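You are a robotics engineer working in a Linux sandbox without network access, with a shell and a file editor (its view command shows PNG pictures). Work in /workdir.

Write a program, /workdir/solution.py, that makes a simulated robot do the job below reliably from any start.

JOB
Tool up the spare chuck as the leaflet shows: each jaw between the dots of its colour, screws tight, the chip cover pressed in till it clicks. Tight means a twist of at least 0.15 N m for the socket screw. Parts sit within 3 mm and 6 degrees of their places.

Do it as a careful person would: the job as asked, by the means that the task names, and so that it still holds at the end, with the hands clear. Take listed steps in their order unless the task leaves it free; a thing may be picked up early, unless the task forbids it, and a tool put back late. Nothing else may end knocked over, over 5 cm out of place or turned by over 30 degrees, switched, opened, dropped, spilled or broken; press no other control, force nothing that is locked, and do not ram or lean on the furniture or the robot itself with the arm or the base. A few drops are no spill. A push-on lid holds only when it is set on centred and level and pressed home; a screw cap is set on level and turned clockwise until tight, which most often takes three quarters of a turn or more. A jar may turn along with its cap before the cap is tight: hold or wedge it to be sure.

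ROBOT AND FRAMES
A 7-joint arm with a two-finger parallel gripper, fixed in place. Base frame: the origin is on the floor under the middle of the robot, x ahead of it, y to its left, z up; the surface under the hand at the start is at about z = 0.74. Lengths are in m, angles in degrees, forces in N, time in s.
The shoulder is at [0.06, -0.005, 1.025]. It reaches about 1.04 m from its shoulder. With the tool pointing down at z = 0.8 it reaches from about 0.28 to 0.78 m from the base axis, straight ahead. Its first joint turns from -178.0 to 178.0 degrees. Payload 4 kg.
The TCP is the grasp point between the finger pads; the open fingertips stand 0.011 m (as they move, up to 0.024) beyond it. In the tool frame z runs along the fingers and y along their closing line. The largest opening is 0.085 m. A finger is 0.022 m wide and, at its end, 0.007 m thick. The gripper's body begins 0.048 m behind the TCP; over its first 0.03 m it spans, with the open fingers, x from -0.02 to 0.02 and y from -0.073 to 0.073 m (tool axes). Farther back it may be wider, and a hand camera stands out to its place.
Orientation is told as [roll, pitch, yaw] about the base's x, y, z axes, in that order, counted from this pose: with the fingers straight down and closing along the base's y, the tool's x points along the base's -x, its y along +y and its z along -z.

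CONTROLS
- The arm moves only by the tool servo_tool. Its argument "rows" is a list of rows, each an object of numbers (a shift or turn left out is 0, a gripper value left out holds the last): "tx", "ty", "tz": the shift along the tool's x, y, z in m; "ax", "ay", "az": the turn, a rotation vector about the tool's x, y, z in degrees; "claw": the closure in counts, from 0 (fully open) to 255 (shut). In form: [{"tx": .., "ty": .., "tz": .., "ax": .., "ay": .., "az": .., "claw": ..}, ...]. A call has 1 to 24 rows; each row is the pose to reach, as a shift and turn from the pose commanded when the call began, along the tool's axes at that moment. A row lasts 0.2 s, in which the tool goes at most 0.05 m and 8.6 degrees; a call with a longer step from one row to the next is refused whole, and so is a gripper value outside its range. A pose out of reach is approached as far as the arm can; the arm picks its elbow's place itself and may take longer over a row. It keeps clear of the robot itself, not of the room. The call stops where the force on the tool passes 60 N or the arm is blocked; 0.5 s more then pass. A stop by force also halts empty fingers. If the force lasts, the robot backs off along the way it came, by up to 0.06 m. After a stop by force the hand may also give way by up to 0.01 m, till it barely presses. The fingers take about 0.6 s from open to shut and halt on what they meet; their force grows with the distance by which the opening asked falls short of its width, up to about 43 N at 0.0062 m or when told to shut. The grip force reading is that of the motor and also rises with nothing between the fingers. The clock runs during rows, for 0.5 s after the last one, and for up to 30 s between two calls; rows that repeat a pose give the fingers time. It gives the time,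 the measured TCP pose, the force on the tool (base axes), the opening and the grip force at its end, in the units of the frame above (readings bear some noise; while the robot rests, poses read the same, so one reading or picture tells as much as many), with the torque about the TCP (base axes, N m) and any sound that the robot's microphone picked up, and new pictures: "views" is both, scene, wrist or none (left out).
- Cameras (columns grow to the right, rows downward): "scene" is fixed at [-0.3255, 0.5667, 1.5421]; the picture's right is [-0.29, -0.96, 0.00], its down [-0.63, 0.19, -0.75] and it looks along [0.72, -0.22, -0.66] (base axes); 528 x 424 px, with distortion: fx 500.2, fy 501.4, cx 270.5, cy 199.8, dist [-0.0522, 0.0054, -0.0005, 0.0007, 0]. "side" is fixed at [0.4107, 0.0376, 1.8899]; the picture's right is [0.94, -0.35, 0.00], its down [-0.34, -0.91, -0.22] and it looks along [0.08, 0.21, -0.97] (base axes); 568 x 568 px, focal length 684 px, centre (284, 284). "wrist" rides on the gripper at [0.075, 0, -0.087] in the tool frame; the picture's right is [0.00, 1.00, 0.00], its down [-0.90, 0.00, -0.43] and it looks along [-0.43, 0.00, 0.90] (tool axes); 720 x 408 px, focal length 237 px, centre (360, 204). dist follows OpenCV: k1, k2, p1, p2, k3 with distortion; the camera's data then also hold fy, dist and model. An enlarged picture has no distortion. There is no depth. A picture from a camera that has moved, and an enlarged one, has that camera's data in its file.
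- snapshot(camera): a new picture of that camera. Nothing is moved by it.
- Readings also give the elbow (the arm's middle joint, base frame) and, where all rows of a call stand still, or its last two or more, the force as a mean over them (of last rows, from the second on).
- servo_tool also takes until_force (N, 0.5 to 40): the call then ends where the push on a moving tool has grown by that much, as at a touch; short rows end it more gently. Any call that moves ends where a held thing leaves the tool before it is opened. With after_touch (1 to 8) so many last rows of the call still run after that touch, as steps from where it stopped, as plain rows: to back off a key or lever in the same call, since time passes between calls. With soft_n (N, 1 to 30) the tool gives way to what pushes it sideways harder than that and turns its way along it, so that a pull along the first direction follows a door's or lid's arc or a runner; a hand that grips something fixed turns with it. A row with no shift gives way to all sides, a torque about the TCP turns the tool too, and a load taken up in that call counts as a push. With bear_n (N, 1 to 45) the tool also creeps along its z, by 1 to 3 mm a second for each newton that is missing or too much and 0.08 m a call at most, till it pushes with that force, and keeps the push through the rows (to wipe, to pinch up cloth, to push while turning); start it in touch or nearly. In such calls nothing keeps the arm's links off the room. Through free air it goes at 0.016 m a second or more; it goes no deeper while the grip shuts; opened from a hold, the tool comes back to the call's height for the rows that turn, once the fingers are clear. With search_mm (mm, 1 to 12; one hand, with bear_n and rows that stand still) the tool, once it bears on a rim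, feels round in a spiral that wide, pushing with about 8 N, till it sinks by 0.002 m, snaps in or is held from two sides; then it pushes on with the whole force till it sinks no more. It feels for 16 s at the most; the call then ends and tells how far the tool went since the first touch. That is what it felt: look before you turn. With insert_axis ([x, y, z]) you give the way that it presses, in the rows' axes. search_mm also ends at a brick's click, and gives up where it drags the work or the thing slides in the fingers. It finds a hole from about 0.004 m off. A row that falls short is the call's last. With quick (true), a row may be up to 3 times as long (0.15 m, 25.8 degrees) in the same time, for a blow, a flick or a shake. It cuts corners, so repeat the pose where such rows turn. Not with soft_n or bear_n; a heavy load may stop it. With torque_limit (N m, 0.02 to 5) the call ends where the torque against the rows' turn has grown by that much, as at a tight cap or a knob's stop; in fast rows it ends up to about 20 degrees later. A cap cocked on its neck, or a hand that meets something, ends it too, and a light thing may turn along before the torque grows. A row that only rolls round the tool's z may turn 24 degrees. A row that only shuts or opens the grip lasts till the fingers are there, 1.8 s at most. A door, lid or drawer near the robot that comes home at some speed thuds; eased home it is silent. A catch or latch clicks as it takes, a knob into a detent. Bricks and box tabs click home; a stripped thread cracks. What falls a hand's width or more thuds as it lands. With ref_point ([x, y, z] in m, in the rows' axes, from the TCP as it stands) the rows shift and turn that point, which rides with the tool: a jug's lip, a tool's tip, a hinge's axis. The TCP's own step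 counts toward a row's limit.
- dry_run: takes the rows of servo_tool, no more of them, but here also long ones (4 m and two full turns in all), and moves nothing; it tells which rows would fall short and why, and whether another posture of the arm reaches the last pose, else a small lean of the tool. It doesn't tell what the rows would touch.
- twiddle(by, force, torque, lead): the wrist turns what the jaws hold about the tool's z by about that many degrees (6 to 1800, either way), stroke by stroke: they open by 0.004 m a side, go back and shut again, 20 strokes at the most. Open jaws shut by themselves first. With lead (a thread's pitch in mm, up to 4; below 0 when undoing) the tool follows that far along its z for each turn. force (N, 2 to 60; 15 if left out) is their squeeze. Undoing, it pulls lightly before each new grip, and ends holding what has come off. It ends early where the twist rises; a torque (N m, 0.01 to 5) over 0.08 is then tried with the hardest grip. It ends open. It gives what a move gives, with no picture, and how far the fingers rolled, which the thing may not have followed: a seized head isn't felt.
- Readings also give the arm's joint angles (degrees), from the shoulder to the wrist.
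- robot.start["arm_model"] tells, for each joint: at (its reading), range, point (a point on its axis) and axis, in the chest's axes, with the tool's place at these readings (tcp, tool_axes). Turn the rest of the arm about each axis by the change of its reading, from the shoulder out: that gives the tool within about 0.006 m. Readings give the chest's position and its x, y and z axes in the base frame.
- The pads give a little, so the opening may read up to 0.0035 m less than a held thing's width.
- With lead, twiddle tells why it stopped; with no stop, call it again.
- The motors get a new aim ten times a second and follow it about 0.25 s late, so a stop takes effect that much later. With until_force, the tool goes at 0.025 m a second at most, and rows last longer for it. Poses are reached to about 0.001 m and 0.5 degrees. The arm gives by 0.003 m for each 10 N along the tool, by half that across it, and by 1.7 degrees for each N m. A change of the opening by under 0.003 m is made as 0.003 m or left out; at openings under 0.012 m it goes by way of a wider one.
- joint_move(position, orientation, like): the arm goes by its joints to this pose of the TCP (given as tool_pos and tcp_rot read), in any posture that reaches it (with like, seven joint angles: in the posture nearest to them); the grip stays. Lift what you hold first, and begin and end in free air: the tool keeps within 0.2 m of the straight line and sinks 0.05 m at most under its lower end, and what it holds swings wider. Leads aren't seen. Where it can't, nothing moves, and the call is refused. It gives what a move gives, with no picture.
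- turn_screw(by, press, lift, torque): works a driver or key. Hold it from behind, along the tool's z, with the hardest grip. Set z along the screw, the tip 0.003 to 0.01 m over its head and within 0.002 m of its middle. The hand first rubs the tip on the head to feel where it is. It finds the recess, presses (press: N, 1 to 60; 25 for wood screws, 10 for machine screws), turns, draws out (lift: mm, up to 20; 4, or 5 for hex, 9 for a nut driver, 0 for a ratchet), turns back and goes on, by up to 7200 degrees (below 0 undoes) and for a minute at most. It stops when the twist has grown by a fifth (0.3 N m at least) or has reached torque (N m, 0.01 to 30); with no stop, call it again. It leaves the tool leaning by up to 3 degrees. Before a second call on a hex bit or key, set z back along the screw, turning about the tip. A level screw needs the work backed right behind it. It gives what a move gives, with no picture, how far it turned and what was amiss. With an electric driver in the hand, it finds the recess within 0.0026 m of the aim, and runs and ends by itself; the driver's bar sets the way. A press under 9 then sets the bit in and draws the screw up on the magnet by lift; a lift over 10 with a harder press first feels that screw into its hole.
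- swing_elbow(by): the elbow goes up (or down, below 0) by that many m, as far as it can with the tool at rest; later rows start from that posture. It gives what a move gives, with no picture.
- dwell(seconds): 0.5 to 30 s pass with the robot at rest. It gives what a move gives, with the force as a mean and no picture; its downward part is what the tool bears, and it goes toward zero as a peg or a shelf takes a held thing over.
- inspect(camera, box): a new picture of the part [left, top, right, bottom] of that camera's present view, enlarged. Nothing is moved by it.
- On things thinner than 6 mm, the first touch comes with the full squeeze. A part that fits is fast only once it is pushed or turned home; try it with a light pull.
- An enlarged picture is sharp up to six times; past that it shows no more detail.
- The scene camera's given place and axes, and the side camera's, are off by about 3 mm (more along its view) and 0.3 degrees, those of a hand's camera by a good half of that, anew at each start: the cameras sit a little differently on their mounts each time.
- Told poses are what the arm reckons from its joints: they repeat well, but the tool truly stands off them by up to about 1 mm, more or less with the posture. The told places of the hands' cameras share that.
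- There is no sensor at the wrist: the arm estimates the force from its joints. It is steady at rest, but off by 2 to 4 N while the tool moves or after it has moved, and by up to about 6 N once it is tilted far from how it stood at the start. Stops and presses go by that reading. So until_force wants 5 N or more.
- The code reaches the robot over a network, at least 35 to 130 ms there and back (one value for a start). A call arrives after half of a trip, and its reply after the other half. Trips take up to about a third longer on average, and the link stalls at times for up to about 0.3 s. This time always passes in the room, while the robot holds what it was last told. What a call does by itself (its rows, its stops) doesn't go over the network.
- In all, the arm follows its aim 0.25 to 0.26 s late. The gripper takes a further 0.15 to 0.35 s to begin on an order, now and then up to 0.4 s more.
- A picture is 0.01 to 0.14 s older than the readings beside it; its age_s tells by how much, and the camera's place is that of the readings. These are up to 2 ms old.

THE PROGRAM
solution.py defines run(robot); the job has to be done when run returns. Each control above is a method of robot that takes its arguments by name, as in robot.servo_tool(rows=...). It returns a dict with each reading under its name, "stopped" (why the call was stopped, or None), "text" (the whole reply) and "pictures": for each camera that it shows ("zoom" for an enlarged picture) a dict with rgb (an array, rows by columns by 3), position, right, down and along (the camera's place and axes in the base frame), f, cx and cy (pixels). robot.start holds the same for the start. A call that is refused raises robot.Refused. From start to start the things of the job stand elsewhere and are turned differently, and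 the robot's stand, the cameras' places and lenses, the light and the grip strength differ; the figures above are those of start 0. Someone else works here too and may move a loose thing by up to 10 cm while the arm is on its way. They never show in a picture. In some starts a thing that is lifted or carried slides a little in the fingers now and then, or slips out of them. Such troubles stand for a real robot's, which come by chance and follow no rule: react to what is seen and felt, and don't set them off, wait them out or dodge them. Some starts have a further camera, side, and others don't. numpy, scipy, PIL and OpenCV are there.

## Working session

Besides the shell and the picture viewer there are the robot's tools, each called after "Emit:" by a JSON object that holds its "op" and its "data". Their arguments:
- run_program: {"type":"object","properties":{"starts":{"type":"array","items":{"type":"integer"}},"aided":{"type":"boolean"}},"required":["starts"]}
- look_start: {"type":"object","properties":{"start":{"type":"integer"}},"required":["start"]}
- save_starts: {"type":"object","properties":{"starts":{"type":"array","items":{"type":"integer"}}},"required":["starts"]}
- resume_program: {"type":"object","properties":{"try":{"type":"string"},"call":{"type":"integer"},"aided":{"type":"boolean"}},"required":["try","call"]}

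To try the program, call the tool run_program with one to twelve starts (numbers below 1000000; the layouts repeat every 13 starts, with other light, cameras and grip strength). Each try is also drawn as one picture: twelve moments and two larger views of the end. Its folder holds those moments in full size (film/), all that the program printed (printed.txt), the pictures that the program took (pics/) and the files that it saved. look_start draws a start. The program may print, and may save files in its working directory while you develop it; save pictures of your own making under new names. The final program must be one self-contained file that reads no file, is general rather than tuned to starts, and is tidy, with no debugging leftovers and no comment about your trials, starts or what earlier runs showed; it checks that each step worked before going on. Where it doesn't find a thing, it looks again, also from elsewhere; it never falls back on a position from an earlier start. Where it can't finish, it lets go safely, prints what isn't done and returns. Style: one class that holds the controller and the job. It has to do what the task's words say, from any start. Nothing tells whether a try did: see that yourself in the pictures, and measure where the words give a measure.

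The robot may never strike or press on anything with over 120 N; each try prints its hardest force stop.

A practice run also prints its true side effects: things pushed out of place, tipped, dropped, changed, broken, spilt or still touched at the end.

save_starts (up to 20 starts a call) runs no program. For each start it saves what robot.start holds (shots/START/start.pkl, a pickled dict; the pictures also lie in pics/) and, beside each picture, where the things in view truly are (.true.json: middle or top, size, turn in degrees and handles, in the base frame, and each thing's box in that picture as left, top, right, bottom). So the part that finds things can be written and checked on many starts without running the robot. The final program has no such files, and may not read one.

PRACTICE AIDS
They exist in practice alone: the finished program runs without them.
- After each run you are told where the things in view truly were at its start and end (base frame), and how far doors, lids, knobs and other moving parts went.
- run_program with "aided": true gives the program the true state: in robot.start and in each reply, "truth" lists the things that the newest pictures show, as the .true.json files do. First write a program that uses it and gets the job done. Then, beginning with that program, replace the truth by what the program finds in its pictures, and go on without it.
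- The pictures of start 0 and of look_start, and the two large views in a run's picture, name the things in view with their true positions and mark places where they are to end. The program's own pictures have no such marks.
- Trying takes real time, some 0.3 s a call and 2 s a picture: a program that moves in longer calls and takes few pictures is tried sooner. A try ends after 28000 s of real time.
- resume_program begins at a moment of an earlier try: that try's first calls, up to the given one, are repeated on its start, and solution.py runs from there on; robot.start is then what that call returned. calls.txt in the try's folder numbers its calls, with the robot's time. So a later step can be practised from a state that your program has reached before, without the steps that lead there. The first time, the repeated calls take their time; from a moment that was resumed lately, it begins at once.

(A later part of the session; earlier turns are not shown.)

```bash
cd /workdir; ls; wc src/*
```

```text
base.py
colstat.py
exp1.py
fit0.py
meas.py
mont.py
off.py
pics
runs
shots
solution.py
src
start0
t1.py
t2.py
t3.py
t4.py
t5.py
t6.py
t7.py
t8.py
t9.py
truth.py
  185   974  7577 src/a_geometry.py
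   88   623  4499 src/b_kinds.py
  341  2532 20636 src/c_vision.py
  237  1506 13038 src/d_motion.py
  323  1948 17188 src/e_job.py
 1174  7583 62938 total
```

```bash
cd /workdir; cat src/a_geometry.py src/b_kinds.py
```

```text
"""Tools up the spare chuck: chip cover, jaw keys, top jaws, screws and stop posts.

Things are found with the wrist camera, by colour and by fitting the edges of their shapes.
Poses are 4 x 4 matrices in metres; shapes are written down in millimetres; angles are degrees.
"""
from itertools import permutations, product
from types import SimpleNamespace as Record

import cv2
import numpy as np
from numpy.linalg import inv, norm
from scipy.spatial import ConvexHull
from scipy.spatial.transform import Rotation

MM = 0.001
BENCH = 0.74
UP = np.array([0.0, 0.0, 1.0])


# ---------------------------------------------------------------- poses

def pose(at=(0, 0, 0), roll=0, pitch=0, yaw=0):
    matrix = np.eye(4)
    matrix[:3, :3] = Rotation.from_euler("xyz", (roll, pitch, yaw), degrees=True).as_matrix()
    matrix[:3, 3] = at
    return matrix


def twisted(shift, turn):
    """The pose of a shift and a rotation vector."""
    matrix = np.eye(4)
    matrix[:3, :3] = Rotation.from_rotvec(turn, degrees=True).as_matrix()
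    matrix[:3, 3] = shift
    return matrix


def turn_of(matrix):
    return Rotation.from_matrix(matrix[:3, :3]).as_rotvec(degrees=True)


def shifted(matrix, shift):
    moved = matrix.copy()
    moved[:3, 3] += shift
    return moved


def apply(matrix, points):
    return np.asarray(points) @ matrix[:3, :3].T + matrix[:3, 3]


def heading(vector):
    return np.degrees(np.arctan2(vector[1], vector[0]))


def along(angle):
    return np.array([np.cos(np.radians(angle)), np.sin(np.radians(angle)), 0.0])


def wrapped(angle):
    return (angle + 180) % 360 - 180


def lean(matrix):
    """The angle between a frame's z axis and the vertical."""
    return np.degrees(np.arccos(min(1.0, abs(matrix[2, 2]))))


# ---------------------------------------------------------------- shapes

def circle(radius, x=0, y=0, sides=24):
    angles = np.arange(sides) * 2 * np.pi / sides
    return np.c_[np.cos(angles), np.sin(angles)] * radius / np.cos(np.pi / sides) ** 0.7 + (x, y)


def oblong(x0, x1, half):
    return np.array([(x0, -half), (x1, -half), (x1, half), (x0, half)], float)


def ring(outline, z):
    return np.c_[outline, np.full(len(outline), z)]


def prism(outline, z0, z1, chamfer=0):
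    """The corners of an upright prism over a convex, anticlockwise outline."""
    sides = np.roll(outline, -1, 0) - outline
    after = sides[:, ::-1] * (-1, 1) / norm(sides, axis=1)[:, None]
    before = np.roll(after, 1, 0)
    inner = outline + chamfer * (before + after) / (1 + (before * after).sum(1))[:, None]
    return np.vstack([ring(inner, z0), ring(outline, z0 + chamfer),
                      ring(outline, z1 - chamfer), ring(inner, z1)])


def shape(solids, marks=(), spacing=2.0):
    """A union of convex solids with flat marks on upward faces: its planes and points along its edges."""
    hulls = [ConvexHull(solid * MM) for solid in solids]
    planes = [np.unique(hull.equations.round(7), axis=0) for hull in hulls]
    edges = [(a * MM, b * MM, UP, UP, -1) for mark in marks for a, b in zip(mark, np.roll(mark, 1, 0))]
    for index, hull in enumerate(hulls):
        for face, (corners, neighbours) in enumerate(zip(hull.simplices, hull.neighbors)):
            for opposite, other in enumerate(neighbours):
                left, right = hull.equations[[face, other], :3]
                if other > face and left @ right < 0.9999:
                    edges.append((*hull.points[np.delete(corners, opposite)], left, right, index))
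    rows = []
    for a, b, left, right, index in edges:
        length = norm(b - a)
        count = max(1, round(length / (spacing * MM)))
        if length > 0.7 * MM and (length > 1.5 * MM or left @ right < 0.9 or index < 0):
            rows += [np.r_[a + (b - a) * (k + 0.5) / count, (b - a) / length, left, right, index]
                     for k in range(count)]
    rows = np.array(rows)
    for index, faces in enumerate(planes):
        height = rows[:, :3] @ faces[:, :3].T + faces[:, 3]
        buried = (height.max(1) < 1e-5) & ((height > -1e-5).sum(1) < 2)
        rows = rows[~(buried & (rows[:, 12] >= 0) & (rows[:, 12] != index))]
    corners = [hull.points[hull.vertices] for hull in hulls]
    every = np.vstack(corners)
    centre = (every.min(0) + every.max(0)) / 2
    return Record(points=rows[:, :3], tangents=rows[:, 3:6], left=rows[:, 6:9], right=rows[:, 9:12],
                  crease=((rows[:, 6:9] * rows[:, 9:12]).sum(1) < 0.9) | (rows[:, 12] < 0),
                  planes=planes, corners=corners, every=every, middle=centre,
                  radius=norm(every - centre, axis=1).max())


def distance(form, points):
    """How far points (in the shape's frame) lie outside a shape; below zero inside it."""
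    return np.min([(points @ faces[:, :3].T + faces[:, 3]).max(1) for faces in form.planes], axis=0)


def hidden(form, eye, points, margin):
    """Which points the shape, grown by the margin, hides from the eye (all in the shape's frame)."""
    result = np.zeros(len(points), bool)
    for faces in form.planes:
        start = faces[:, :3] @ eye + faces[:, 3] - margin
        rate = (points - eye) @ faces[:, :3].T
        when = -start / np.where(np.abs(rate) < 1e-12, 1e-12, rate)
        enter = np.where(rate < 0, when, 0).max(1)
        result |= enter < np.where(rate >= 0, when, 1).min(1).clip(max=1)
    return result


def resting(form, roll=0, pitch=0):
    """The pose of a shape that rests, so turned, on the plane z = 0 with its middle over the origin."""
    turned = pose(roll=roll, pitch=pitch)
    x, y, _ = apply(turned, form.middle)
    return shifted(turned, (-x, -y, -apply(turned, form.every)[:, 2].min()))


def middle(part):
    return apply(part.at, part.form.middle)


def chuck_shape():
    solids = [prism(circle(100, sides=48), -70, -58), prism(circle(79.5, sides=48), -60, 0, 1)]
    marks = [ring(circle(18.9), 0)]
    for angle in (0, 120, 240):
        station = pose(yaw=angle)
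        solids.append(apply(station, prism(oblong(24, 81.8, 15), -8, 10)))
        marks += [apply(station, mark) for mark in (
            ring(oblong(32.9, 47.1, 11), 10), ring(circle(4.7, 66, 0, 12), 10),
            ring(circle(6.5, 64, 25, 16), 0), ring(circle(6.5, 64, -25, 16), 0),
            ring(circle(5.7, *60 * along(60)[:2], 16), 0))]
    return shape(solids, marks, spacing=4)


def jaw_shape():
    def outline(back):
        return np.array([(-40, -5), (-35, -15), (back, -15), (back, 15), (-35, 15), (-40, 5)])
    return shape([prism(outline(14), 0, 18, 0.7), prism(outline(-16), 0, 36, 0.7)], [ring(circle(5.1, sides=16), 18)])


HOLDER_HOLES = [(x, y) for x in (-52, 0, 52) for y in (-30, 30)]
CHUCK = chuck_shape()
HOLDER = shape([prism(oblong(-75, 75, 52), 0, 20)], [ring(circle(5.3, x, y, 10), 20) for x, y in HOLDER_HOLES], 5)
HEX_KEY = shape([prism(oblong(-45, 45, 40), 0, 40), prism(circle(3.5, sides=6), 40, 102),
                 prism(circle(38, sides=12), 102, 120)], spacing=5)  # with room for the handle at any turn
LEAFLET = shape([np.array([(x, y, z) for x in (-210, 210) for y, z in ((0, 0), (134, 265), (193, 0))], float)],
                spacing=10)
COVER = shape([prism(circle(18, sides=32), 0, 8), prism(circle(21, sides=32), 7.2, 10.5, 0.8),
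               prism(circle(8), 8, 30, 1.4)])
KEY = shape([prism(oblong(-6, 6, 10), 0, 16, 0.95)], spacing=1.5)
JAW = jaw_shape()
SCREW = shape([prism(circle(3.7, sides=16), 0, 27, 1.2), prism(circle(6.5), 25, 33, 0.4)],
              [ring(circle(3.6, sides=12), 33)])
POST = shape([prism(circle(5), 0, 14, 0.8), prism(circle(8), 12, 51, 1)])

# A kind of part: its shape and colour; the turns (roll, pitch) in which it can rest, the usual one first;
# the turns that leave it the same; its seat at a station of the chuck; how far it slides in (mm);
# and its grips: the axis pinched (None: any across z), the width, the spot and how far the tips pass it (mm).
ANY_YAW = [(0, 0, yaw) for yaw in range(0, 360, 15)]
JAW_TRAITS = dict(
    form=JAW, rests=((0, 0), (90, 0), (-90, 0), (0, 90), (180, 0), (180, 31)), same=[(0, 0, 0)],
    seat=pose((0.066, 0, 0.01)), stroke=9,
    grips=((1, 30, (-22, 0, 22), (11, 6)), (0, 24, (-28, 0, 29), (7, 3)), (0, 54, (-13, 0, 10), (5, 1)),
           (1, 30, (-8, 0, 9), (6, 2))))
KINDS = {
    "chip cover": Record(form=COVER, colour="dark", rests=((0, 0), (180, 0), (0, 125)), same=ANY_YAW,
                         seat=pose((0, 0, -0.008)), stroke=8, grips=((None, 16, (0, 0, 23), (7, 3, 0)),)),
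    "jaw key": Record(form=KEY, colour="grey", rests=((0, 0), (90, 0), (0, 90)),
                      same=list(product((0, 180), (0,), (0, 180))), seat=pose((0.04, 0, 0.003)), stroke=7,
                      grips=[(axis, width, (0, 0, z), (3.5, 1.5, -0.5)) for z in (12, 4, 8)
                             for axis, width in ((1, 20), (0, 12))]),
    "red jaw": Record(colour="red", **JAW_TRAITS),
    "blue jaw": Record(colour="blue", **JAW_TRAITS),
    "yellow jaw": Record(colour="yellow", **JAW_TRAITS),
    "screw": Record(form=SCREW, colour="dark", rests=((0, 83), (180, 0)), same=ANY_YAW,
                    seat=pose((0.066, 0, 0.0095)), stroke=18.5, grips=((None, 14, (0, 0, 29), (6, 3, 0.5, -1.5)),)),
    "stop post": Record(form=POST, colour="yellow", rests=((0, 0), (0, 90), (180, 0)), same=ANY_YAW,
                        seat=pose((0.03, 0.052, -0.012)), stroke=12,
                        grips=((None, 16, (0, 0, 38), (10, 4, 0, -2)),)),
}
TILTS = (0, 7, -7, 14, -14, 22, -22, 32, -32, 42, -42, 52, -52, 62, -62)
TIGHT = 0.15  # N m


# ---------------------------------------------------------------- the hand

FULL_OPENING = 0.0851
TOOL_DOWN = pose(pitch=180)
CAMERA_MOUNT = pose((0.075, 0, -0.087), pitch=-25.5) @ pose(yaw=90)
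CAMERA_FOCAL, CAMERA_SIZE = 237.0, np.array([720, 408])


def fingertip(opening):
    """How far the fingertips stand beyond the TCP at this opening."""
    return 0.011 + 0.93 * (np.sqrt(0.057 ** 2 - (opening / 2 - 0.005) ** 2) - 0.043)


def claw(opening):
    return int(np.clip(round(255 * (1 - opening / FULL_OPENING)), 0, 255))


def hand_boxes(opening, tip=None):
    """The hand as boxes (low corner, high corner) in the tool frame; the first six are the fingers."""
    y, z = opening / 2 / MM, (tip or fingertip(opening)) / MM
    finger = [((-11, y, z - 38), (11, y + 7, z)), ((-11, y + 7, z - 45), (11, y + 14, z - 7)),
              ((-19, y, z - 60), (19, y + 33, z - 37))]
    mirrored = [((lo[0], -hi[1], lo[2]), (hi[0], -lo[1], hi[2])) for lo, hi in finger]
    body = [((-20, -73, -110), (20, 73, z - 60)), ((-54, -42, -127), (40, 42, -78)),
            ((0, -46, -175), (98, 46, -80)), ((-48, -48, -380), (48, 48, -120))]
    return np.array(finger + mirrored + body) * MM


def box_corners(boxes):
    picks = np.indices((2, 2, 2)).reshape(3, -1).T
    return boxes[:, picks, np.arange(3)]


def finger_shape(opening):
    """The fingers, as far as needed to tell what they hide."""
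    boxes = hand_boxes(opening)[:6]
    planes = [np.vstack([np.c_[-np.eye(3), lo], np.c_[np.eye(3), -hi]]) for lo, hi in boxes]
    return Record(planes=planes, corners=list(box_corners(boxes)), middle=np.zeros(3), radius=0.1)


class ChuckSetter:
    """Drives the arm and does the job. A step that goes wrong raises RuntimeError and is tried again."""

    def __init__(self, robot):
        self.robot = robot
        self.reply = self.tool = None
        self.read(robot.start)
        model = robot.start["arm_model"]
        shoulder, elbow, wrist = np.array(model["point"])[[1, 3, 5]]
        self.shoulder = shoulder @ np.array(robot.start["chest axes"]) + robot.start["chest position"]
        self.links = norm(elbow - shoulder), norm(wrist - elbow), norm(model["tcp"] - wrist)
        self.mount = CAMERA_MOUNT
        self.wood = np.array([0.28, -0.38, 4.75])  # log of red / green, of blue / green and of green
        self.bench = BENCH
        self.chuck = self.stations = None
        self.fixtures, self.fitted, self.loose = [], [], []
        self.held = None
        self.failed = []  # tool poses from which a pick did not work
```

```bash
cd /workdir; cat src/c_vision.py
```

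```text
    # ------------------------------------------------------------ pictures

    def develop(self, picture, tool, opening):
        """A picture with the hand's pose, prepared for finding edges and colours."""
        rgb = picture["rgb"].astype(np.float32)
        red, green, blue = cv2.split(np.log(cv2.GaussianBlur(rgb, (0, 0), 0.8) + 6))
        tone = np.dstack([red - green, blue - green, green])
        sample = tone[::4, ::4]
        woody = (np.abs(sample[..., :2] - self.wood[:2]) < (0.14, 0.2)).all(2)
        if woody.mean() > 0.06:
            self.wood = np.median(sample[woody], axis=0)
        u, v, light = cv2.split((tone - self.wood).astype(np.float32))
        neutral = (v > 0.2) & (v < 0.5) & (u < -0.08)
        colours = {
            "red": (u > 0.3) & (u + v > 0.28),
            "orange": (u > 0.27) & (u + v < 0.28),
            "blue": (v > 0.5) & (u < -0.3),
            "yellow": ((v < -0.24) & (u < 0.27)) | ((u + 0.5 * v < -0.15) & (v < 0.24) & (light > 0.2)),
            "dark": (neutral & (light < -0.1)) | ((light < -1.0) & (np.abs(v - 0.2) < 0.35) & (u < 0.25)),
            "grey": neutral & (light > -0.25),
            "wood": (np.abs(u + 0.4 * v) < 0.08) & (np.abs(v) < 0.19) & (light > -0.9),
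            "paper": (v > 0.12) & (u < -0.1) & (light > 0.2),
        }
        return Record(tool=tool, fingers=(finger_shape(opening), tool), colours=colours, focal=picture["f"],
                      centre=np.array([picture["cx"], picture["cy"]]) - 0.5, size=np.array(rgb.shape[1::-1]),
                      soft=cv2.GaussianBlur(np.sqrt(rgb), (0, 0), 0.9))

    def eye(self, view):
        return (view.tool @ self.mount)[:3, 3]

    def project(self, view, points):
        local = apply(inv(view.tool @ self.mount), points)
        return local[..., :2] / np.maximum(local[..., 2:], 0.01) * view.focal + view.centre

    def locate(self, view, pixel, height):
        """The point at this height that a pixel shows."""
        camera = view.tool @ self.mount
        ray = camera[:3, :3] @ np.r_[(pixel - view.centre) / view.focal, 1]
        return camera[:3, 3] + ray * (height - camera[2, 3]) / min(ray[2], -0.05)

    def in_sight(self, view, points, blockers=()):
        """Which points lie in the picture, with neither a finger nor one of the blockers in front."""
        pixels = self.project(view, points)
        seen = ((pixels > 3) & (pixels < view.size - 4)).all(1)
        eye = self.eye(view)
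        for form, at in (view.fingers, *blockers):
            back = inv(at)
            seen[seen] = ~hidden(form, apply(back, eye), apply(back, points[seen]), 0.7 * MM)
        return seen

    def silhouette(self, view, things, grow=0):
        """The mask of the pixels that some placed shapes cover."""
        mask = np.zeros(view.size[::-1], np.uint8)
        for form, at in things:
            for corners in form.corners:
                pixels = self.project(view, apply(at, corners)).clip(-9000, 9000)
                hull = cv2.convexHull(pixels.round().astype(np.int32))
                cv2.fillConvexPoly(mask, hull, 1)
                if grow:
                    cv2.polylines(mask, [hull], True, 1, 2 * grow)
        return mask > 0

    # ------------------------------------------------------------ fitting shapes to edges

    def outline(self, view, form, at, blockers=()):
        """Points on the visible edges of a placed shape, and the edges' directions."""
        eye = apply(inv(at), self.eye(view))
        sight = eye - form.points
        left, right = (sight * form.left).sum(1) > 0, (sight * form.right).sum(1) > 0
        keep = (left != right) | (left & form.crease)
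        keep[keep] = ~hidden(form, eye, form.points[keep], -0.15 * MM)
        keep[keep] = self.in_sight(view, apply(at, form.points[keep]), blockers)
        return apply(at, form.points[keep]), form.tangents[keep] @ at[:3, :3].T

    def probe(self, view, form, at, axes, blockers):
        """Edge pixels, their normals, and how they move with the shape (6) and the camera mount (6)."""
        points, tangents = self.outline(view, form, at, blockers)
        pixels = self.project(view, points)
        runs = self.project(view, points + 1e-4 * tangents) - pixels
        normals = runs[:, ::-1] * (1, -1) / np.maximum(norm(runs, axis=1), 1e-9)[:, None]
        slope = np.stack([((self.project(view, points + 1e-5 * axis) - pixels) * normals).sum(1) / 1e-5
                          for axis in np.eye(3)], 1)
        columns = []
        for frame, sign in ((axes, 1), (view.tool @ self.mount, -1)):
            moment = np.radians(np.cross(points - frame[:3, 3], slope))
            columns += [sign * slope @ frame[:3, :3], sign * moment @ frame[:3, :3]]
        return pixels, normals, np.hstack(columns)

    @staticmethod
    def contrast(view, pixels, normals, offsets):
        """The picture's contrast across each edge, at these offsets along its normal."""
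        step = offsets[1] - offsets[0]
        offsets = np.r_[offsets[0] - step, offsets, offsets[-1] + step]
        line = pixels[:, None] + offsets[:, None] * normals[:, None]
        side = normals[:, None, ::-1] * (1.2, -1.2)
        values = sum(cv2.remap(view.soft, (line + k * side).astype(np.float32), None, cv2.INTER_LINEAR,
                               borderMode=cv2.BORDER_REPLICATE) for k in (-1, 0, 1)) / 3
        return norm(values[:, 2:] - values[:, :-2], axis=2)

    def fit(self, views, form, guess, slack, axes=None, blockers=(), calibrate=False):
        """Moves a shape until its edges lie on those of the pictures.

        slack tells how unsure the guess is, along (mm) and about (degrees) the axes, which are upright
        and through the shape's middle unless given. Returns the pose and the share of its edges found.
        """
        axes = pose(apply(guess, form.middle)) if axes is None else axes
        mount_slack = (2, 2, 2, 0.3, 0.3, 0.3) if calibrate else (0,) * 6
        sigma = np.r_[slack, mount_slack] * np.tile(np.repeat((MM, 1), 3), 2)
        mount, state, share = self.mount, np.zeros(12), 0.0
        at = guess
        for scale, span in ((1, 0), (0.3, 0), (0, 3), (0, 2), (0, 1.5)):
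            probes = [(view, *self.probe(view, form, at, axes, blockers)) for view in views]
            probes = [probe for probe in probes if len(probe[1])]
            if sum(len(probe[1]) for probe in probes) < 12:
                break
            slopes = np.vstack([probe[3] for probe in probes]) * sigma
            span = span or np.clip(2.5 * scale * np.sqrt((slopes ** 2).sum(1).mean()), 3, 80)
            offsets = np.linspace(-span, span, 2 * int(min(2 * span, 24)) + 1)
            strength = np.vstack([self.contrast(*probe[:3], offsets) for probe in probes])
            if scale:
                state += self.vote(slopes, offsets, strength, scale, state)
            else:
                change, share = self.adjust(slopes, offsets, strength, state)
                state += change
            move = state * sigma
            at = axes @ twisted(move[:3], move[3:6]) @ inv(axes) @ guess
            self.mount = mount @ twisted(move[6:9], move[9:])
        return at, share

    @staticmethod
    def vote(slopes, offsets, strength, scale, state):
        """Of many trial moves, the one that brings the most edge points onto contrast."""
        some = slice(None, None, 1 + len(slopes) // 300)
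        merit = cv2.GaussianBlur((strength / (strength + 0.6))[some], (9, 1), 1.5)
        merit = np.pad(merit, ((0, 0), (1, 1)), constant_values=np.median(merit))
        trials = np.random.default_rng(0).normal(size=(1200, 12)) * np.linspace(0, 1.3 * scale, 1200)[:, None] ** 0.5
        trials *= (scale / 1.3) ** 0.5 * slopes.any(0)
        index = np.rint((slopes[some] @ trials.T - offsets[0]) / (offsets[1] - offsets[0])).astype(int)
        score = np.take_along_axis(merit, index.clip(-1, len(offsets)) + 1, 1).mean(0)
        return trials[np.argmax(score - 0.003 * ((trials + state) ** 2).sum(1))]

    @staticmethod
    def adjust(slopes, offsets, strength, state):
        """The least-squares move onto the nearest contrast peaks, and the share of points that fit it."""
        rows = np.arange(len(slopes))
        peak = np.argmax((strength * np.exp(-0.5 * (offsets / offsets[-1]) ** 2))[:, 1:-1], 1) + 1
        before, top, after = (strength[rows, peak + k] for k in (-1, 0, 1))
        found = (top > 0.1) & (top >= before) & (top >= after)
        error = offsets[peak] + 0.25 * ((before - after) / np.minimum(before - 2 * top + after, -1e-6)).clip(-1, 1)
        change = np.zeros(12)
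        for _ in range(4):
            weight = found * top / (top + 0.2) / (1 + ((error - slopes @ change) / (0.3 * offsets[-1])) ** 2)
            weighted = slopes.T * weight * 0.3
            change = np.linalg.solve(weighted @ slopes + np.eye(12), weighted @ error - state)
        return change, np.mean(found & (np.abs(error - slopes @ change) < 1))

    # ------------------------------------------------------------ finding the fixed things

    @staticmethod
    def blobs(mask):
        """Area, centre and box (left, top, width, height) of each patch in a mask."""
        _, _, stats, centres = cv2.connectedComponentsWithStats(mask.astype(np.uint8), connectivity=4)
        return [(stat[4], centre, stat[:4]) for stat, centre in zip(stats[1:], centres[1:]) if stat[4] >= 12]

    def dot_pairs(self, view):
        """For each pair of like dots: its colour, and the chuck's centre and station angle that it suggests."""
        pairs = []
        for colour in ("red", "blue", "yellow"):
            dots = []
            for area, pixel, _ in self.blobs(view.colours[colour]):
                dot = self.locate(view, pixel, self.bench + 0.07)
                if 0.005 < np.sqrt(area) * norm(dot - self.eye(view)) / view.focal < 0.018:
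                    dots.append(dot)
            for first, second in permutations(dots, 2):
                if abs(norm(second - first) - 0.05) < 0.004:
                    angle = heading(second - first) - 90
                    pairs.append((colour, (first + second) / 2 - 0.064 * along(angle), angle))
        return pairs

    def spot_chuck(self, views):
        """The chuck's pose and the angle of each colour's station on it, or None."""
        pairs = [pair for view in views for pair in self.dot_pairs(view)]
        for _, centre, angle in pairs:
            stations = {colour: 120 * round(wrapped(turn - angle) / 120) for colour, other, turn in pairs
                        if norm(other - centre) < 0.015 and abs(wrapped(3 * (turn - angle))) < 25}
            if len(set(stations.values())) == 3:
                at, share = self.fit(views, CHUCK, pose(centre, yaw=angle), (4, 4, 0, 0, 0, 3))
                if share > 0.15:
                    return at, stations
        return None

    def chart(self, views, colour, height):
        """Outlines of the patches of the plane at this height that most pictures show in this colour."""
        steps = np.arange(-0.55, 0.55, 0.003)
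        cells = np.dstack([*np.meshgrid(steps, steps), np.zeros((len(steps),) * 2)]) + (*self.chuck[:2, 3], height)
        total, seen = np.zeros((2, *cells.shape[:2]))
        for view in views:
            layer = view.colours[colour].astype(np.uint8)
            layer[self.silhouette(view, [(CHUCK, self.chuck)], 3)] = 0
            layer[self.silhouette(view, [view.fingers], 3) | view.colours["orange"]] = 2
            value = cv2.remap(layer, self.project(view, cells).astype(np.float32), None, cv2.INTER_NEAREST,
                              borderValue=2)
            total += value == 1
            seen += value < 2
        mask = cv2.morphologyEx((total > 0.6 * seen).astype(np.uint8), cv2.MORPH_OPEN, np.ones((2, 2)))
        contours = cv2.findContours(mask, cv2.RETR_EXTERNAL, cv2.CHAIN_APPROX_NONE)[0]
        return [cells[line[:, 0, 1], line[:, 0, 0], :2].astype(np.float32) for line in contours if len(line) > 50]

    def best_fit(self, views, form, guesses, slack):
        """The best fit from several guesses, as a list that is empty if there is no fair one."""
        fits = [self.fit(views, form, guess, slack, blockers=[(CHUCK, self.chuck)]) for guess in guesses]
        return [(form, at) for at, share in sorted(fits, key=lambda fit: -fit[1])[:1] if share > 0.1]

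    def find_fixtures(self, views):
        """The parts holder, the hex key in its holder and the leaflet, as placed shapes."""
        fixtures = []
        for form, height, size in ((HOLDER, 0.02, (0.104, 0.15)), (HEX_KEY, 0.04, (0.08, 0.09))):
            guesses = []
            for patch in self.chart(views, "blue", self.bench + height):
                centre, sides, angle = cv2.minAreaRect(patch)
                if np.abs(np.sort(sides) - size).max() < 0.03:
                    guesses += [pose((*centre, self.bench), yaw=angle + turn) for turn in (0, 90)]
            fixtures += self.best_fit(views, form, guesses, (5, 5, 0, 0, 0, 4))
        patches = [patch for patch in self.chart(views, "paper", self.bench) if norm(np.ptp(patch, axis=0)) > 0.1]
        guesses = []
        if patches:
            hull = cv2.convexHull(np.vstack(patches))
            hull = cv2.approxPolyDP(hull, 0.008, True)[:, 0].astype(float)
            for first, second in zip(hull, np.roll(hull, 1, 0)):
                yaw = heading(second - first) + 180
                if norm(second - first) > 0.15 and apply(inv(pose((*first, 0), yaw=yaw)), self.chuck[:3, 3])[1] < 0:
                    guesses += [pose((*end, self.bench), yaw=yaw) @ pose((side * 0.21, 0, 0))
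                                for end, side in ((first, -1), (second, 1))]
        return fixtures + self.best_fit(views, LEAFLET, guesses, (8, 4, 0, 0, 0, 2))

    # ------------------------------------------------------------ finding the parts

    def placings(self, view, kind, signed, box, floor, rest):
        """Where in the box a part so resting covers a mask best: one placing, and one turned well away from it."""
        form, half = KINDS[kind].form, 22
        rested = resting(form, *rest)
        pixel = box[:2] + (box[2:] - 1) / 2
        height = floor + apply(rested, form.middle)[2]
        spot = self.locate(view, pixel, height)
        reach = np.ptp(self.project(view, spot + form.radius * np.vstack([np.eye(3), -np.eye(3)])), axis=0).max() / 2
        scale = min(1.5, 16 / reach)
        size = (box[2:] * scale / 2).astype(int) + half + 4
        patch = cv2.warpAffine(signed, np.c_[np.eye(2) * scale, size - pixel * scale], tuple(2 * size + 1))
        solids = [apply(rested, corners) for corners in form.corners]
        if form is KEY:  # its sides mirror the bench: only the upper face is grey
            solids = [corners[corners[:, 2] > corners[:, 2].max() - 0.3 * MM] for corners in solids]
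        results = []
        for yaw in range(0, 1 if KINDS[kind].same is ANY_YAW and lean(rested) < 1 else 180 if form is KEY else 360, 15):
            at = pose((*spot[:2], floor), yaw=yaw)
            inside = np.zeros((2 * half + 1,) * 2, np.uint8)
            for corners in solids:
                pixels = (self.project(view, apply(at, corners)) - pixel) * scale + half
                cv2.fillConvexPoly(inside, cv2.convexHull(np.rint(pixels * 16).astype(np.int32)), 1, shift=4)
            rim = cv2.dilate(inside, np.ones((5, 5))) - inside
            kernel = (inside / inside.sum() - rim / rim.sum()).astype(np.float32) / 2
            _, match, _, corner = cv2.minMaxLoc(cv2.matchTemplate(patch, kernel, cv2.TM_CCORR))
            results.append((match, yaw, at, pixel + (np.array(corner) + half - size) / scale))
        results.sort(key=lambda result: -result[0])
        others = [result for result in results if abs(wrapped(result[1] - results[0][1])) > 60]
        return [Record(kind=kind, form=form, match=match, usual=rest in KINDS[kind].rests[:1],
                       at=shifted(at @ rested, self.locate(view, centre, height) - spot))
                for match, _, at, centre in results[:1] + others[:1]]

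    def holder_hole(self, point, within):
        """The bottom of the parts holder's hole that lies this near to a point, or None."""
        holes = [apply(at, (x * MM, y * MM, 0.006)) for form, at in self.fixtures if form is HOLDER
                 for x, y in HOLDER_HOLES]
        return next((hole for hole in holes if norm((hole - point)[:2]) < within), None)

    def explain(self, view, colour, signed, box, blockers):
        """The part that explains a patch of colour best, or None."""
        hole = self.holder_hole(self.locate(view, box[:2] + box[2:] / 2, self.bench + 0.035), 0.012)
        if colour == "dark" and hole is not None:
            options = self.placings(view, "screw", signed, box, hole[2], (0, 0))
            for option in options:
                option.at, option.match = pose(hole), option.match + 0.2
        else:
            options = [option for kind, traits in KINDS.items() if traits.colour == colour for rest in traits.rests
                       for option in self.placings(view, kind, signed, box, self.bench, rest)]
        options.sort(key=lambda option: -option.match - 0.1 * option.usual)
        parts = [option for option in options[:5] if option.match > max(0.5, options[0].match - 0.15)
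                 and self.confirm(view, option, blockers)]
        return max(parts, key=lambda part: part.score, default=None)

    def confirm(self, view, part, blockers):
        """Fits a supposed part to the picture's edges and scores it; false if it cannot be there."""
        points = apply(part.at, part.form.points[::4])
        depth = min(distance(form, apply(inv(at), points)).min() for form, at in blockers)
        if depth < -0.005 and self.holder_hole(part.at[:3, 3], 0.001) is None:
            return False
        if self.in_sight(view, points, blockers).mean() < 0.45:
            return False
        part.at, part.share = self.fit([view], part.form, part.at, (1.5, 1.5, 0, 0, 0, 5), blockers=blockers)
        part.score = part.match + part.share + 0.12 * part.usual
        return part.share > 0.2 and part.score > 1.0

    def detect(self, view):
        """All loose parts that a picture shows."""
        blockers = self.obstacles(loose=False)
        covered = self.silhouette(view, [view.fingers, *(thing for thing in blockers if thing[0] is not HOLDER)], 2)
        holder = self.silhouette(view, [thing for thing in blockers if thing[0] is HOLDER], 3)
        drab = ((view.colours["dark"] | view.colours["grey"]) & ~covered).astype(np.uint8)
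        _, labels, stats, centres = cv2.connectedComponentsWithStats(drab, connectivity=4)
        floor = np.array([self.patch_width(view, stat[4], centre) > 0.07 for stat, centre in zip(stats, centres)])
        floor = cv2.dilate(floor[labels] * drab, np.ones((5, 5))) > 0
        ground = view.colours["wood"] | (view.colours["blue"] & holder)
        parts = []
        for colour in ("red", "blue", "yellow", "dark", "grey"):
            mask = view.colours[colour]
            masked = mask & (covered | floor | (holder & (colour == "blue")))
            if colour == "grey":
                masked |= mask & self.silhouette(view, [(part.form, part.at) for part in parts], 2)
            tried = set()
            while True:
                signed = np.where(mask, ~masked, -1.0 * ground).astype(np.float32)
                boxes = [box for area, pixel, box in self.blobs(mask & ~masked)
                         if 0.007 < self.patch_width(view, area, pixel) < 0.08 and tuple(box) not in tried]
                tried |= {tuple(box) for box in boxes}
                fresh = [part for box in boxes if (part := self.explain(view, colour, signed, box, blockers))]
                if not fresh:
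                    break
                masked |= self.silhouette(view, [(part.form, part.at) for part in fresh], 3) & mask
                parts += fresh
        return [part for part in parts if norm(part.at[:2, 3] - self.shoulder[:2]) < 1.0]

    def patch_width(self, view, area, pixel):
        """The side of the square, on the bench, that covers as many pixels."""
        spot = self.locate(view, pixel, self.bench + 0.015)
        return np.sqrt(area) * apply(inv(view.tool @ self.mount), spot)[2] / view.focal

    def obstacles(self, loose=True, but=None):
        """The placed shapes on the bench."""
        parts = self.fitted + (self.loose if loose else [])
        fixed = [] if self.chuck is None else [(CHUCK, self.chuck), *self.fixtures]
        return fixed + [(part.form, part.at) for part in parts if part is not but]
```

```bash
cd /workdir; cat src/d_motion.py
```

```text
    # ------------------------------------------------------------ the arm

    def read(self, reply):
        self.reply = reply
        self.tool = pose(reply["tool_pos"], *reply["tcp_rot"]) @ TOOL_DOWN
        return reply

    def joints(self, tools):
        """Joint angles with the elbow on top, for one tool pose or many, and whether the arm is at ease there."""
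        upper, fore, hand = self.links
        tools = np.reshape(tools, (-1, 4, 4))
        wrist = tools[:, :3, 3] - hand * tools[:, :3, 2] - self.shoulder
        span = norm(wrist, axis=1)
        bend = np.arccos(((span ** 2 - upper ** 2 - fore ** 2) / (2 * upper * fore)).clip(-1, 1))
        lift = np.arccos(wrist[:, 2] / span) - np.arctan2(fore * np.sin(bend), upper + fore * np.cos(bend))
        base = np.arctan2(wrist[:, 1], wrist[:, 0])
        forearm = Rotation.from_euler("ZY", np.c_[base, lift + bend]).as_matrix()
        rest = forearm.transpose(0, 2, 1) @ tools[:, :3, :3]
        angles = np.degrees(np.c_[base, lift, 0 * base, bend, -np.arctan2(rest[:, 1, 2], rest[:, 0, 2]),
                                  np.arccos(rest[:, 2, 2].clip(-1, 1)), np.arctan2(rest[:, 2, 1], rest[:, 2, 0])])
        low, high = (-165, -100, -1, 20, -100, 18, -160), (165, 110, 1, 138, 100, 110, 160)
        return angles, ((angles > low) & (angles < high)).all(1)

    def posture(self, angles):
        """The tool pose at these joint angles, with the elbow on top."""
        base, lift, _, bend, roll, nod, turn = angles
        frame = pose(self.shoulder, pitch=lift, yaw=base)
        upper, fore, hand = (length * UP for length in self.links)
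        frame = frame @ pose(upper, pitch=bend) @ pose(fore, pitch=nod, yaw=-roll)
        return frame @ pose(hand, yaw=180 - turn)

    def within_reach(self, tool, inward=0.0):
        """The pose, drawn toward the robot by this much, or by as much as the arm needs to reach it."""
        wrist = tool[:3, 3] - self.links[2] * tool[:3, 2] - self.shoulder
        longest = np.sqrt(max(0.04, (0.98 * sum(self.links[:2])) ** 2 - wrist[2] ** 2))
        return shifted(tool, -along(heading(wrist)) * max(inward, norm(wrist[:2]) - longest))

    def send(self, poses, claws=None, start=None, **options):
        """One servo call through these poses. start is the pose last commanded, where that is known."""
        back = inv(self.tool if start is None else start)
        rows = [dict(zip(("tx", "ty", "tz", "ax", "ay", "az"), np.r_[step[:3, 3], turn_of(step)].tolist()))
                for step in back @ np.array(poses)]
        for index, counts in (claws or {}).items():
            rows[index]["claw"] = counts
        return self.read(self.robot.servo_tool(rows=rows, **options))

    def follow(self, corners, step=0.045, opening=None, **options):
        """Moves along straight lines through these poses and comes to rest. False if it was stopped."""
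        path, start = [self.tool], self.tool
        for corner in corners:
            first = path[-1]
            move = inv(first) @ corner
            count = int(max(norm(move[:3, 3]) / step, norm(turn_of(move)) / 8.3)) + 1
            path += [first @ twisted(move[:3, 3] * k / count, turn_of(move) * k / count) for k in range(1, count + 1)]
        path = path[1:] + path[-1:]
        for index in range(0, len(path), 21):
            stretch = path[index:index + 21]
            if self.send(stretch, None if opening is None else {0: claw(opening)}, start, **options)["stopped"]:
                return False
            start = stretch[-1]
        return True

    def set_fingers(self, opening):
        self.send([self.tool], {0: claw(opening)})
        return self.reply["opening"]

    def ease(self):
        """Takes the push off whatever the tool bears on."""
        for _ in range(3):
            push = self.reply["wrist_force"][2]
            if push < 6:
                return
            self.follow([shifted(self.tool, UP * min(0.008, (push - 2) * 0.4 * MM))])

    # ------------------------------------------------------------ keeping clear

    @staticmethod
    def room(tool, boxes, things):
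        """The gap between the hand's boxes and some placed shapes, up to 0.03 m."""
        centres, halves = boxes.mean(1), np.ptp(boxes, axis=1) / 2
        corners = apply(tool, box_corners(boxes))
        gap = 0.03
        for form, at in things:
            into_hand = inv(tool) @ at
            near = norm((np.abs(apply(into_hand, form.middle) - centres) - halves).clip(0), axis=1) < form.radius + gap
            if near.any():
                points = apply(into_hand, form.points)[:, None]
                gap = min(gap, (np.abs(points - centres[near]) - halves[near]).max(2).min(),
                          distance(form, apply(inv(at), corners[near].reshape(-1, 3))).min())
        return gap

    def burden(self, opening=None):
        """The boxes of the hand and of what it holds."""
        boxes = hand_boxes(self.reply["opening"] if opening is None else opening)
        if self.held is None:
            return boxes
        corners = apply(self.held.hold, self.held.form.every)
        return np.vstack([boxes, [(corners.min(0), corners.max(0))]])

    def route(self, goal, boxes):
        """Poses that lead to the goal: up, across on a way that is free of the known things, and down."""
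        things = self.obstacles()
        corners = box_corners(boxes).reshape(-1, 3)
        best = (-1, None)
        for level, inward in sorted(product((0.06, 0.09, 0.115, 0.14, 0.18, 0.29), (0, 0.08, 0.16)), key=sum):
            ends = [self.within_reach(shifted(end, UP * max(0, self.bench + level - apply(end, corners)[:, 2].min())),
                                      inward) for end in (self.tool, goal)]
            first, last = self.joints(ends)[0]
            first[6] += 360 * round((self.reply["joint angles"][6] - first[6]) / 360)
            fine = [self.posture(first + (last - first) * share) for share in np.linspace(0, 1, 9)]
            steps = [inv(a) @ b for a, b in zip(fine, fine[1:])]
            count = int(8 * max(max(norm(step[:3, 3]) / 0.042, norm(turn_of(step)) / 7.9) for step in steps)) + 1
            path = []
            for share in np.linspace(0, 1, count + 1):
                tool = self.posture(first + (last - first) * share)
                tool[2, 3] = (1 - share) * ends[0][2, 3] + share * ends[1][2, 3]
                tool[2, 3] += max(0, self.bench + level - apply(tool, corners)[:, 2].min())
                path.append(self.within_reach(tool))
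            gap = min(self.room(tool, boxes, things) for tool in path)
            for end, top in ((self.tool, path[0]), (goal, path[-1])):
                legs = [shifted(end, (top - end)[:3, 3] * share) for share in (0.15, 0.3, 0.5, 0.75)]
                if min(self.room(tool, boxes, things) for tool in legs) < min(0.004, self.room(end, boxes, things) - MM):
                    gap = min(gap, 0)
            best = max(best, (gap, path), key=lambda option: option[0])
            if gap > 0.018:
                break
        if best[0] < 0.003:
            raise RuntimeError("there is no free way for the hand")
        moves = [tool for tool, before in zip(best[1], [self.tool] + best[1]) if np.abs(tool - before).max() > MM]
        return moves + [goal]

    def go(self, goal, opening=None):
        """Travels to a pose in free air."""
        if abs(self.reply["joint angles"][2]) > 15:
            self.read(self.robot.swing_elbow(by=0.3))
        widest = None if opening is None else max(opening, self.reply["opening"])
        arrived = self.follow(self.route(goal, self.burden(widest)), opening=opening)
        self.check_hold()
        if not arrived or norm((self.tool - goal)[:3, 3]) > 0.006 or norm(turn_of(inv(goal) @ self.tool)) > 3:
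            raise RuntimeError("the arm did not arrive: " + str(self.reply["stopped"]))

    def align(self, goal, point):
        """Brings a point that rides with the tool exactly to its place, taking up the joints' play from one side."""
        lead = 0.002 * along(heading(goal[:3, 3] - self.shoulder) + 90) + 0.005 * UP
        self.follow([shifted(goal, lead)])
        for share in (0.5, 0):
            self.follow([shifted(self.tool, apply(goal, point) + share * lead - apply(self.tool, point))])

    # ------------------------------------------------------------ looking

    def picture(self, box):
        reply = self.robot.inspect(camera="wrist", box=[int(side) for side in box])
        return self.develop(reply["pictures"]["zoom"], self.tool, self.reply["opening"])

    def look(self, point, radius):
        """An enlarged picture of what lies within a radius of a point."""
        local = apply(inv(self.tool @ self.mount), point)
        half = np.clip(CAMERA_FOCAL * radius / local[2], 34, 204) * CAMERA_SIZE / CAMERA_SIZE[1]
        centre = np.clip(local[:2] / local[2] * CAMERA_FOCAL + CAMERA_SIZE / 2, half, CAMERA_SIZE - half)
        return self.picture(np.r_[centre - half, centre + half])

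    def view_from(self, point, height, yaw, offset=0.03):
        """Moves to where the camera sees a point from above, with the hand turned as near to this yaw as it can."""
        boxes, things = hand_boxes(FULL_OPENING), self.obstacles()
        for turn, rise in product(sorted(range(-180, 180, 20), key=abs), (0, 0.06)):
            tool = pose(point + (height + rise) * UP, yaw=yaw + turn) @ TOOL_DOWN @ pose((-offset, 0, 0))
            tool = self.within_reach(tool)
            if self.joints(tool)[1][0] and self.room(tool, boxes, things) > 0.02:
                return self.go(tool, FULL_OPENING)
        raise RuntimeError("there is no place to look from")

    def yaw(self):
        """The hand's present turn about the vertical."""
        return heading(self.tool[:3, 1]) - 90

    def arc_pose(self, azimuth, radius=0.58, height=0.31):
        place = np.r_[self.shoulder[:2], self.bench + height] + radius * along(azimuth)
        return pose(place, yaw=azimuth - 90) @ TOOL_DOWN

    def sweep(self, azimuths, radius=0.58):
        """Pictures of the bench from a high arc round the robot."""
        views = []
        for azimuth in azimuths:
            self.go(self.arc_pose(azimuth, radius), FULL_OPENING)
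            views.append(self.picture((130, 0, 630, 283)))
        return views

    def review(self, views):
        """Brings the list of loose parts up to date with some pictures; returns the parts that they show."""
        found = []
        for part in sorted((part for view in views for part in self.detect(view)), key=lambda part: -part.score):
            if all(norm(middle(part) - middle(other)) > 0.014 + 0.012 * (part.form is KEY) * (other.form is POST)
                   for other in found):
                found.append(part)
        blockers = self.obstacles(loose=False)

        def gone(part):
            if any(norm(middle(part) - middle(other)) < 0.014 for other in found):
                return True
            shows = [view for view in views if self.in_sight(view, apply(part.at, part.form.every), blockers).all()]
            return any(view.colours["wood"][self.silhouette(view, [(part.form, part.at)])].mean() > 0.9
                       for view in shows)
        self.loose = found + [part for part in self.loose if not gone(part)]
        return found

    def survey(self):
        """Finds the chuck, the other fixed things and the parts, and calibrates the camera on the chuck."""
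        scene = self.robot.start["pictures"]["scene"]
        watched = scene["position"] + scene["along"] * (BENCH - scene["position"][2]) / scene["along"][2]
        azimuths = heading(watched - self.shoulder) + np.arange(-48, 49, 16)
        azimuths = azimuths[::-1] if heading(self.tool[:3, 3]) > azimuths.mean() else azimuths
        first = self.arc_pose(azimuths[0])
        self.read(self.robot.joint_move(
            position=first[:3, 3].tolist(), orientation=[0, 0, float(wrapped(azimuths[0] - 90))],
            like=self.joints(first)[0][0].tolist()))
        views = self.sweep(azimuths)
        found = self.spot_chuck(views)
        if not found:
            views = self.sweep(range(-120, 121, 16), 0.55)
            found = self.spot_chuck(views)
        if not found:
            raise RuntimeError("the chuck was not found")
        self.chuck, self.stations = found
        self.fixtures = self.find_fixtures(views)
        centre = self.chuck[:3, 3]
        near = []
        for turn, height in ((-130, 0.13), (-45, 0.09), (45, 0.13), (130, 0.09)):
            self.view_from(centre, height, heading(centre - self.shoulder) + 180 + turn, 0.04)
            near.append(self.look(centre, 0.075))
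        for _ in range(2):
            self.chuck, share = self.fit(near, CHUCK, self.chuck, (2, 2, 1.5, 0, 0, 1), self.chuck, calibrate=True)
        if share < 0.25:
            raise RuntimeError("the chuck could not be measured")
        self.bench = self.chuck[2, 3] - 0.07
        self.fixtures = self.find_fixtures(views)
        self.review(views)
```

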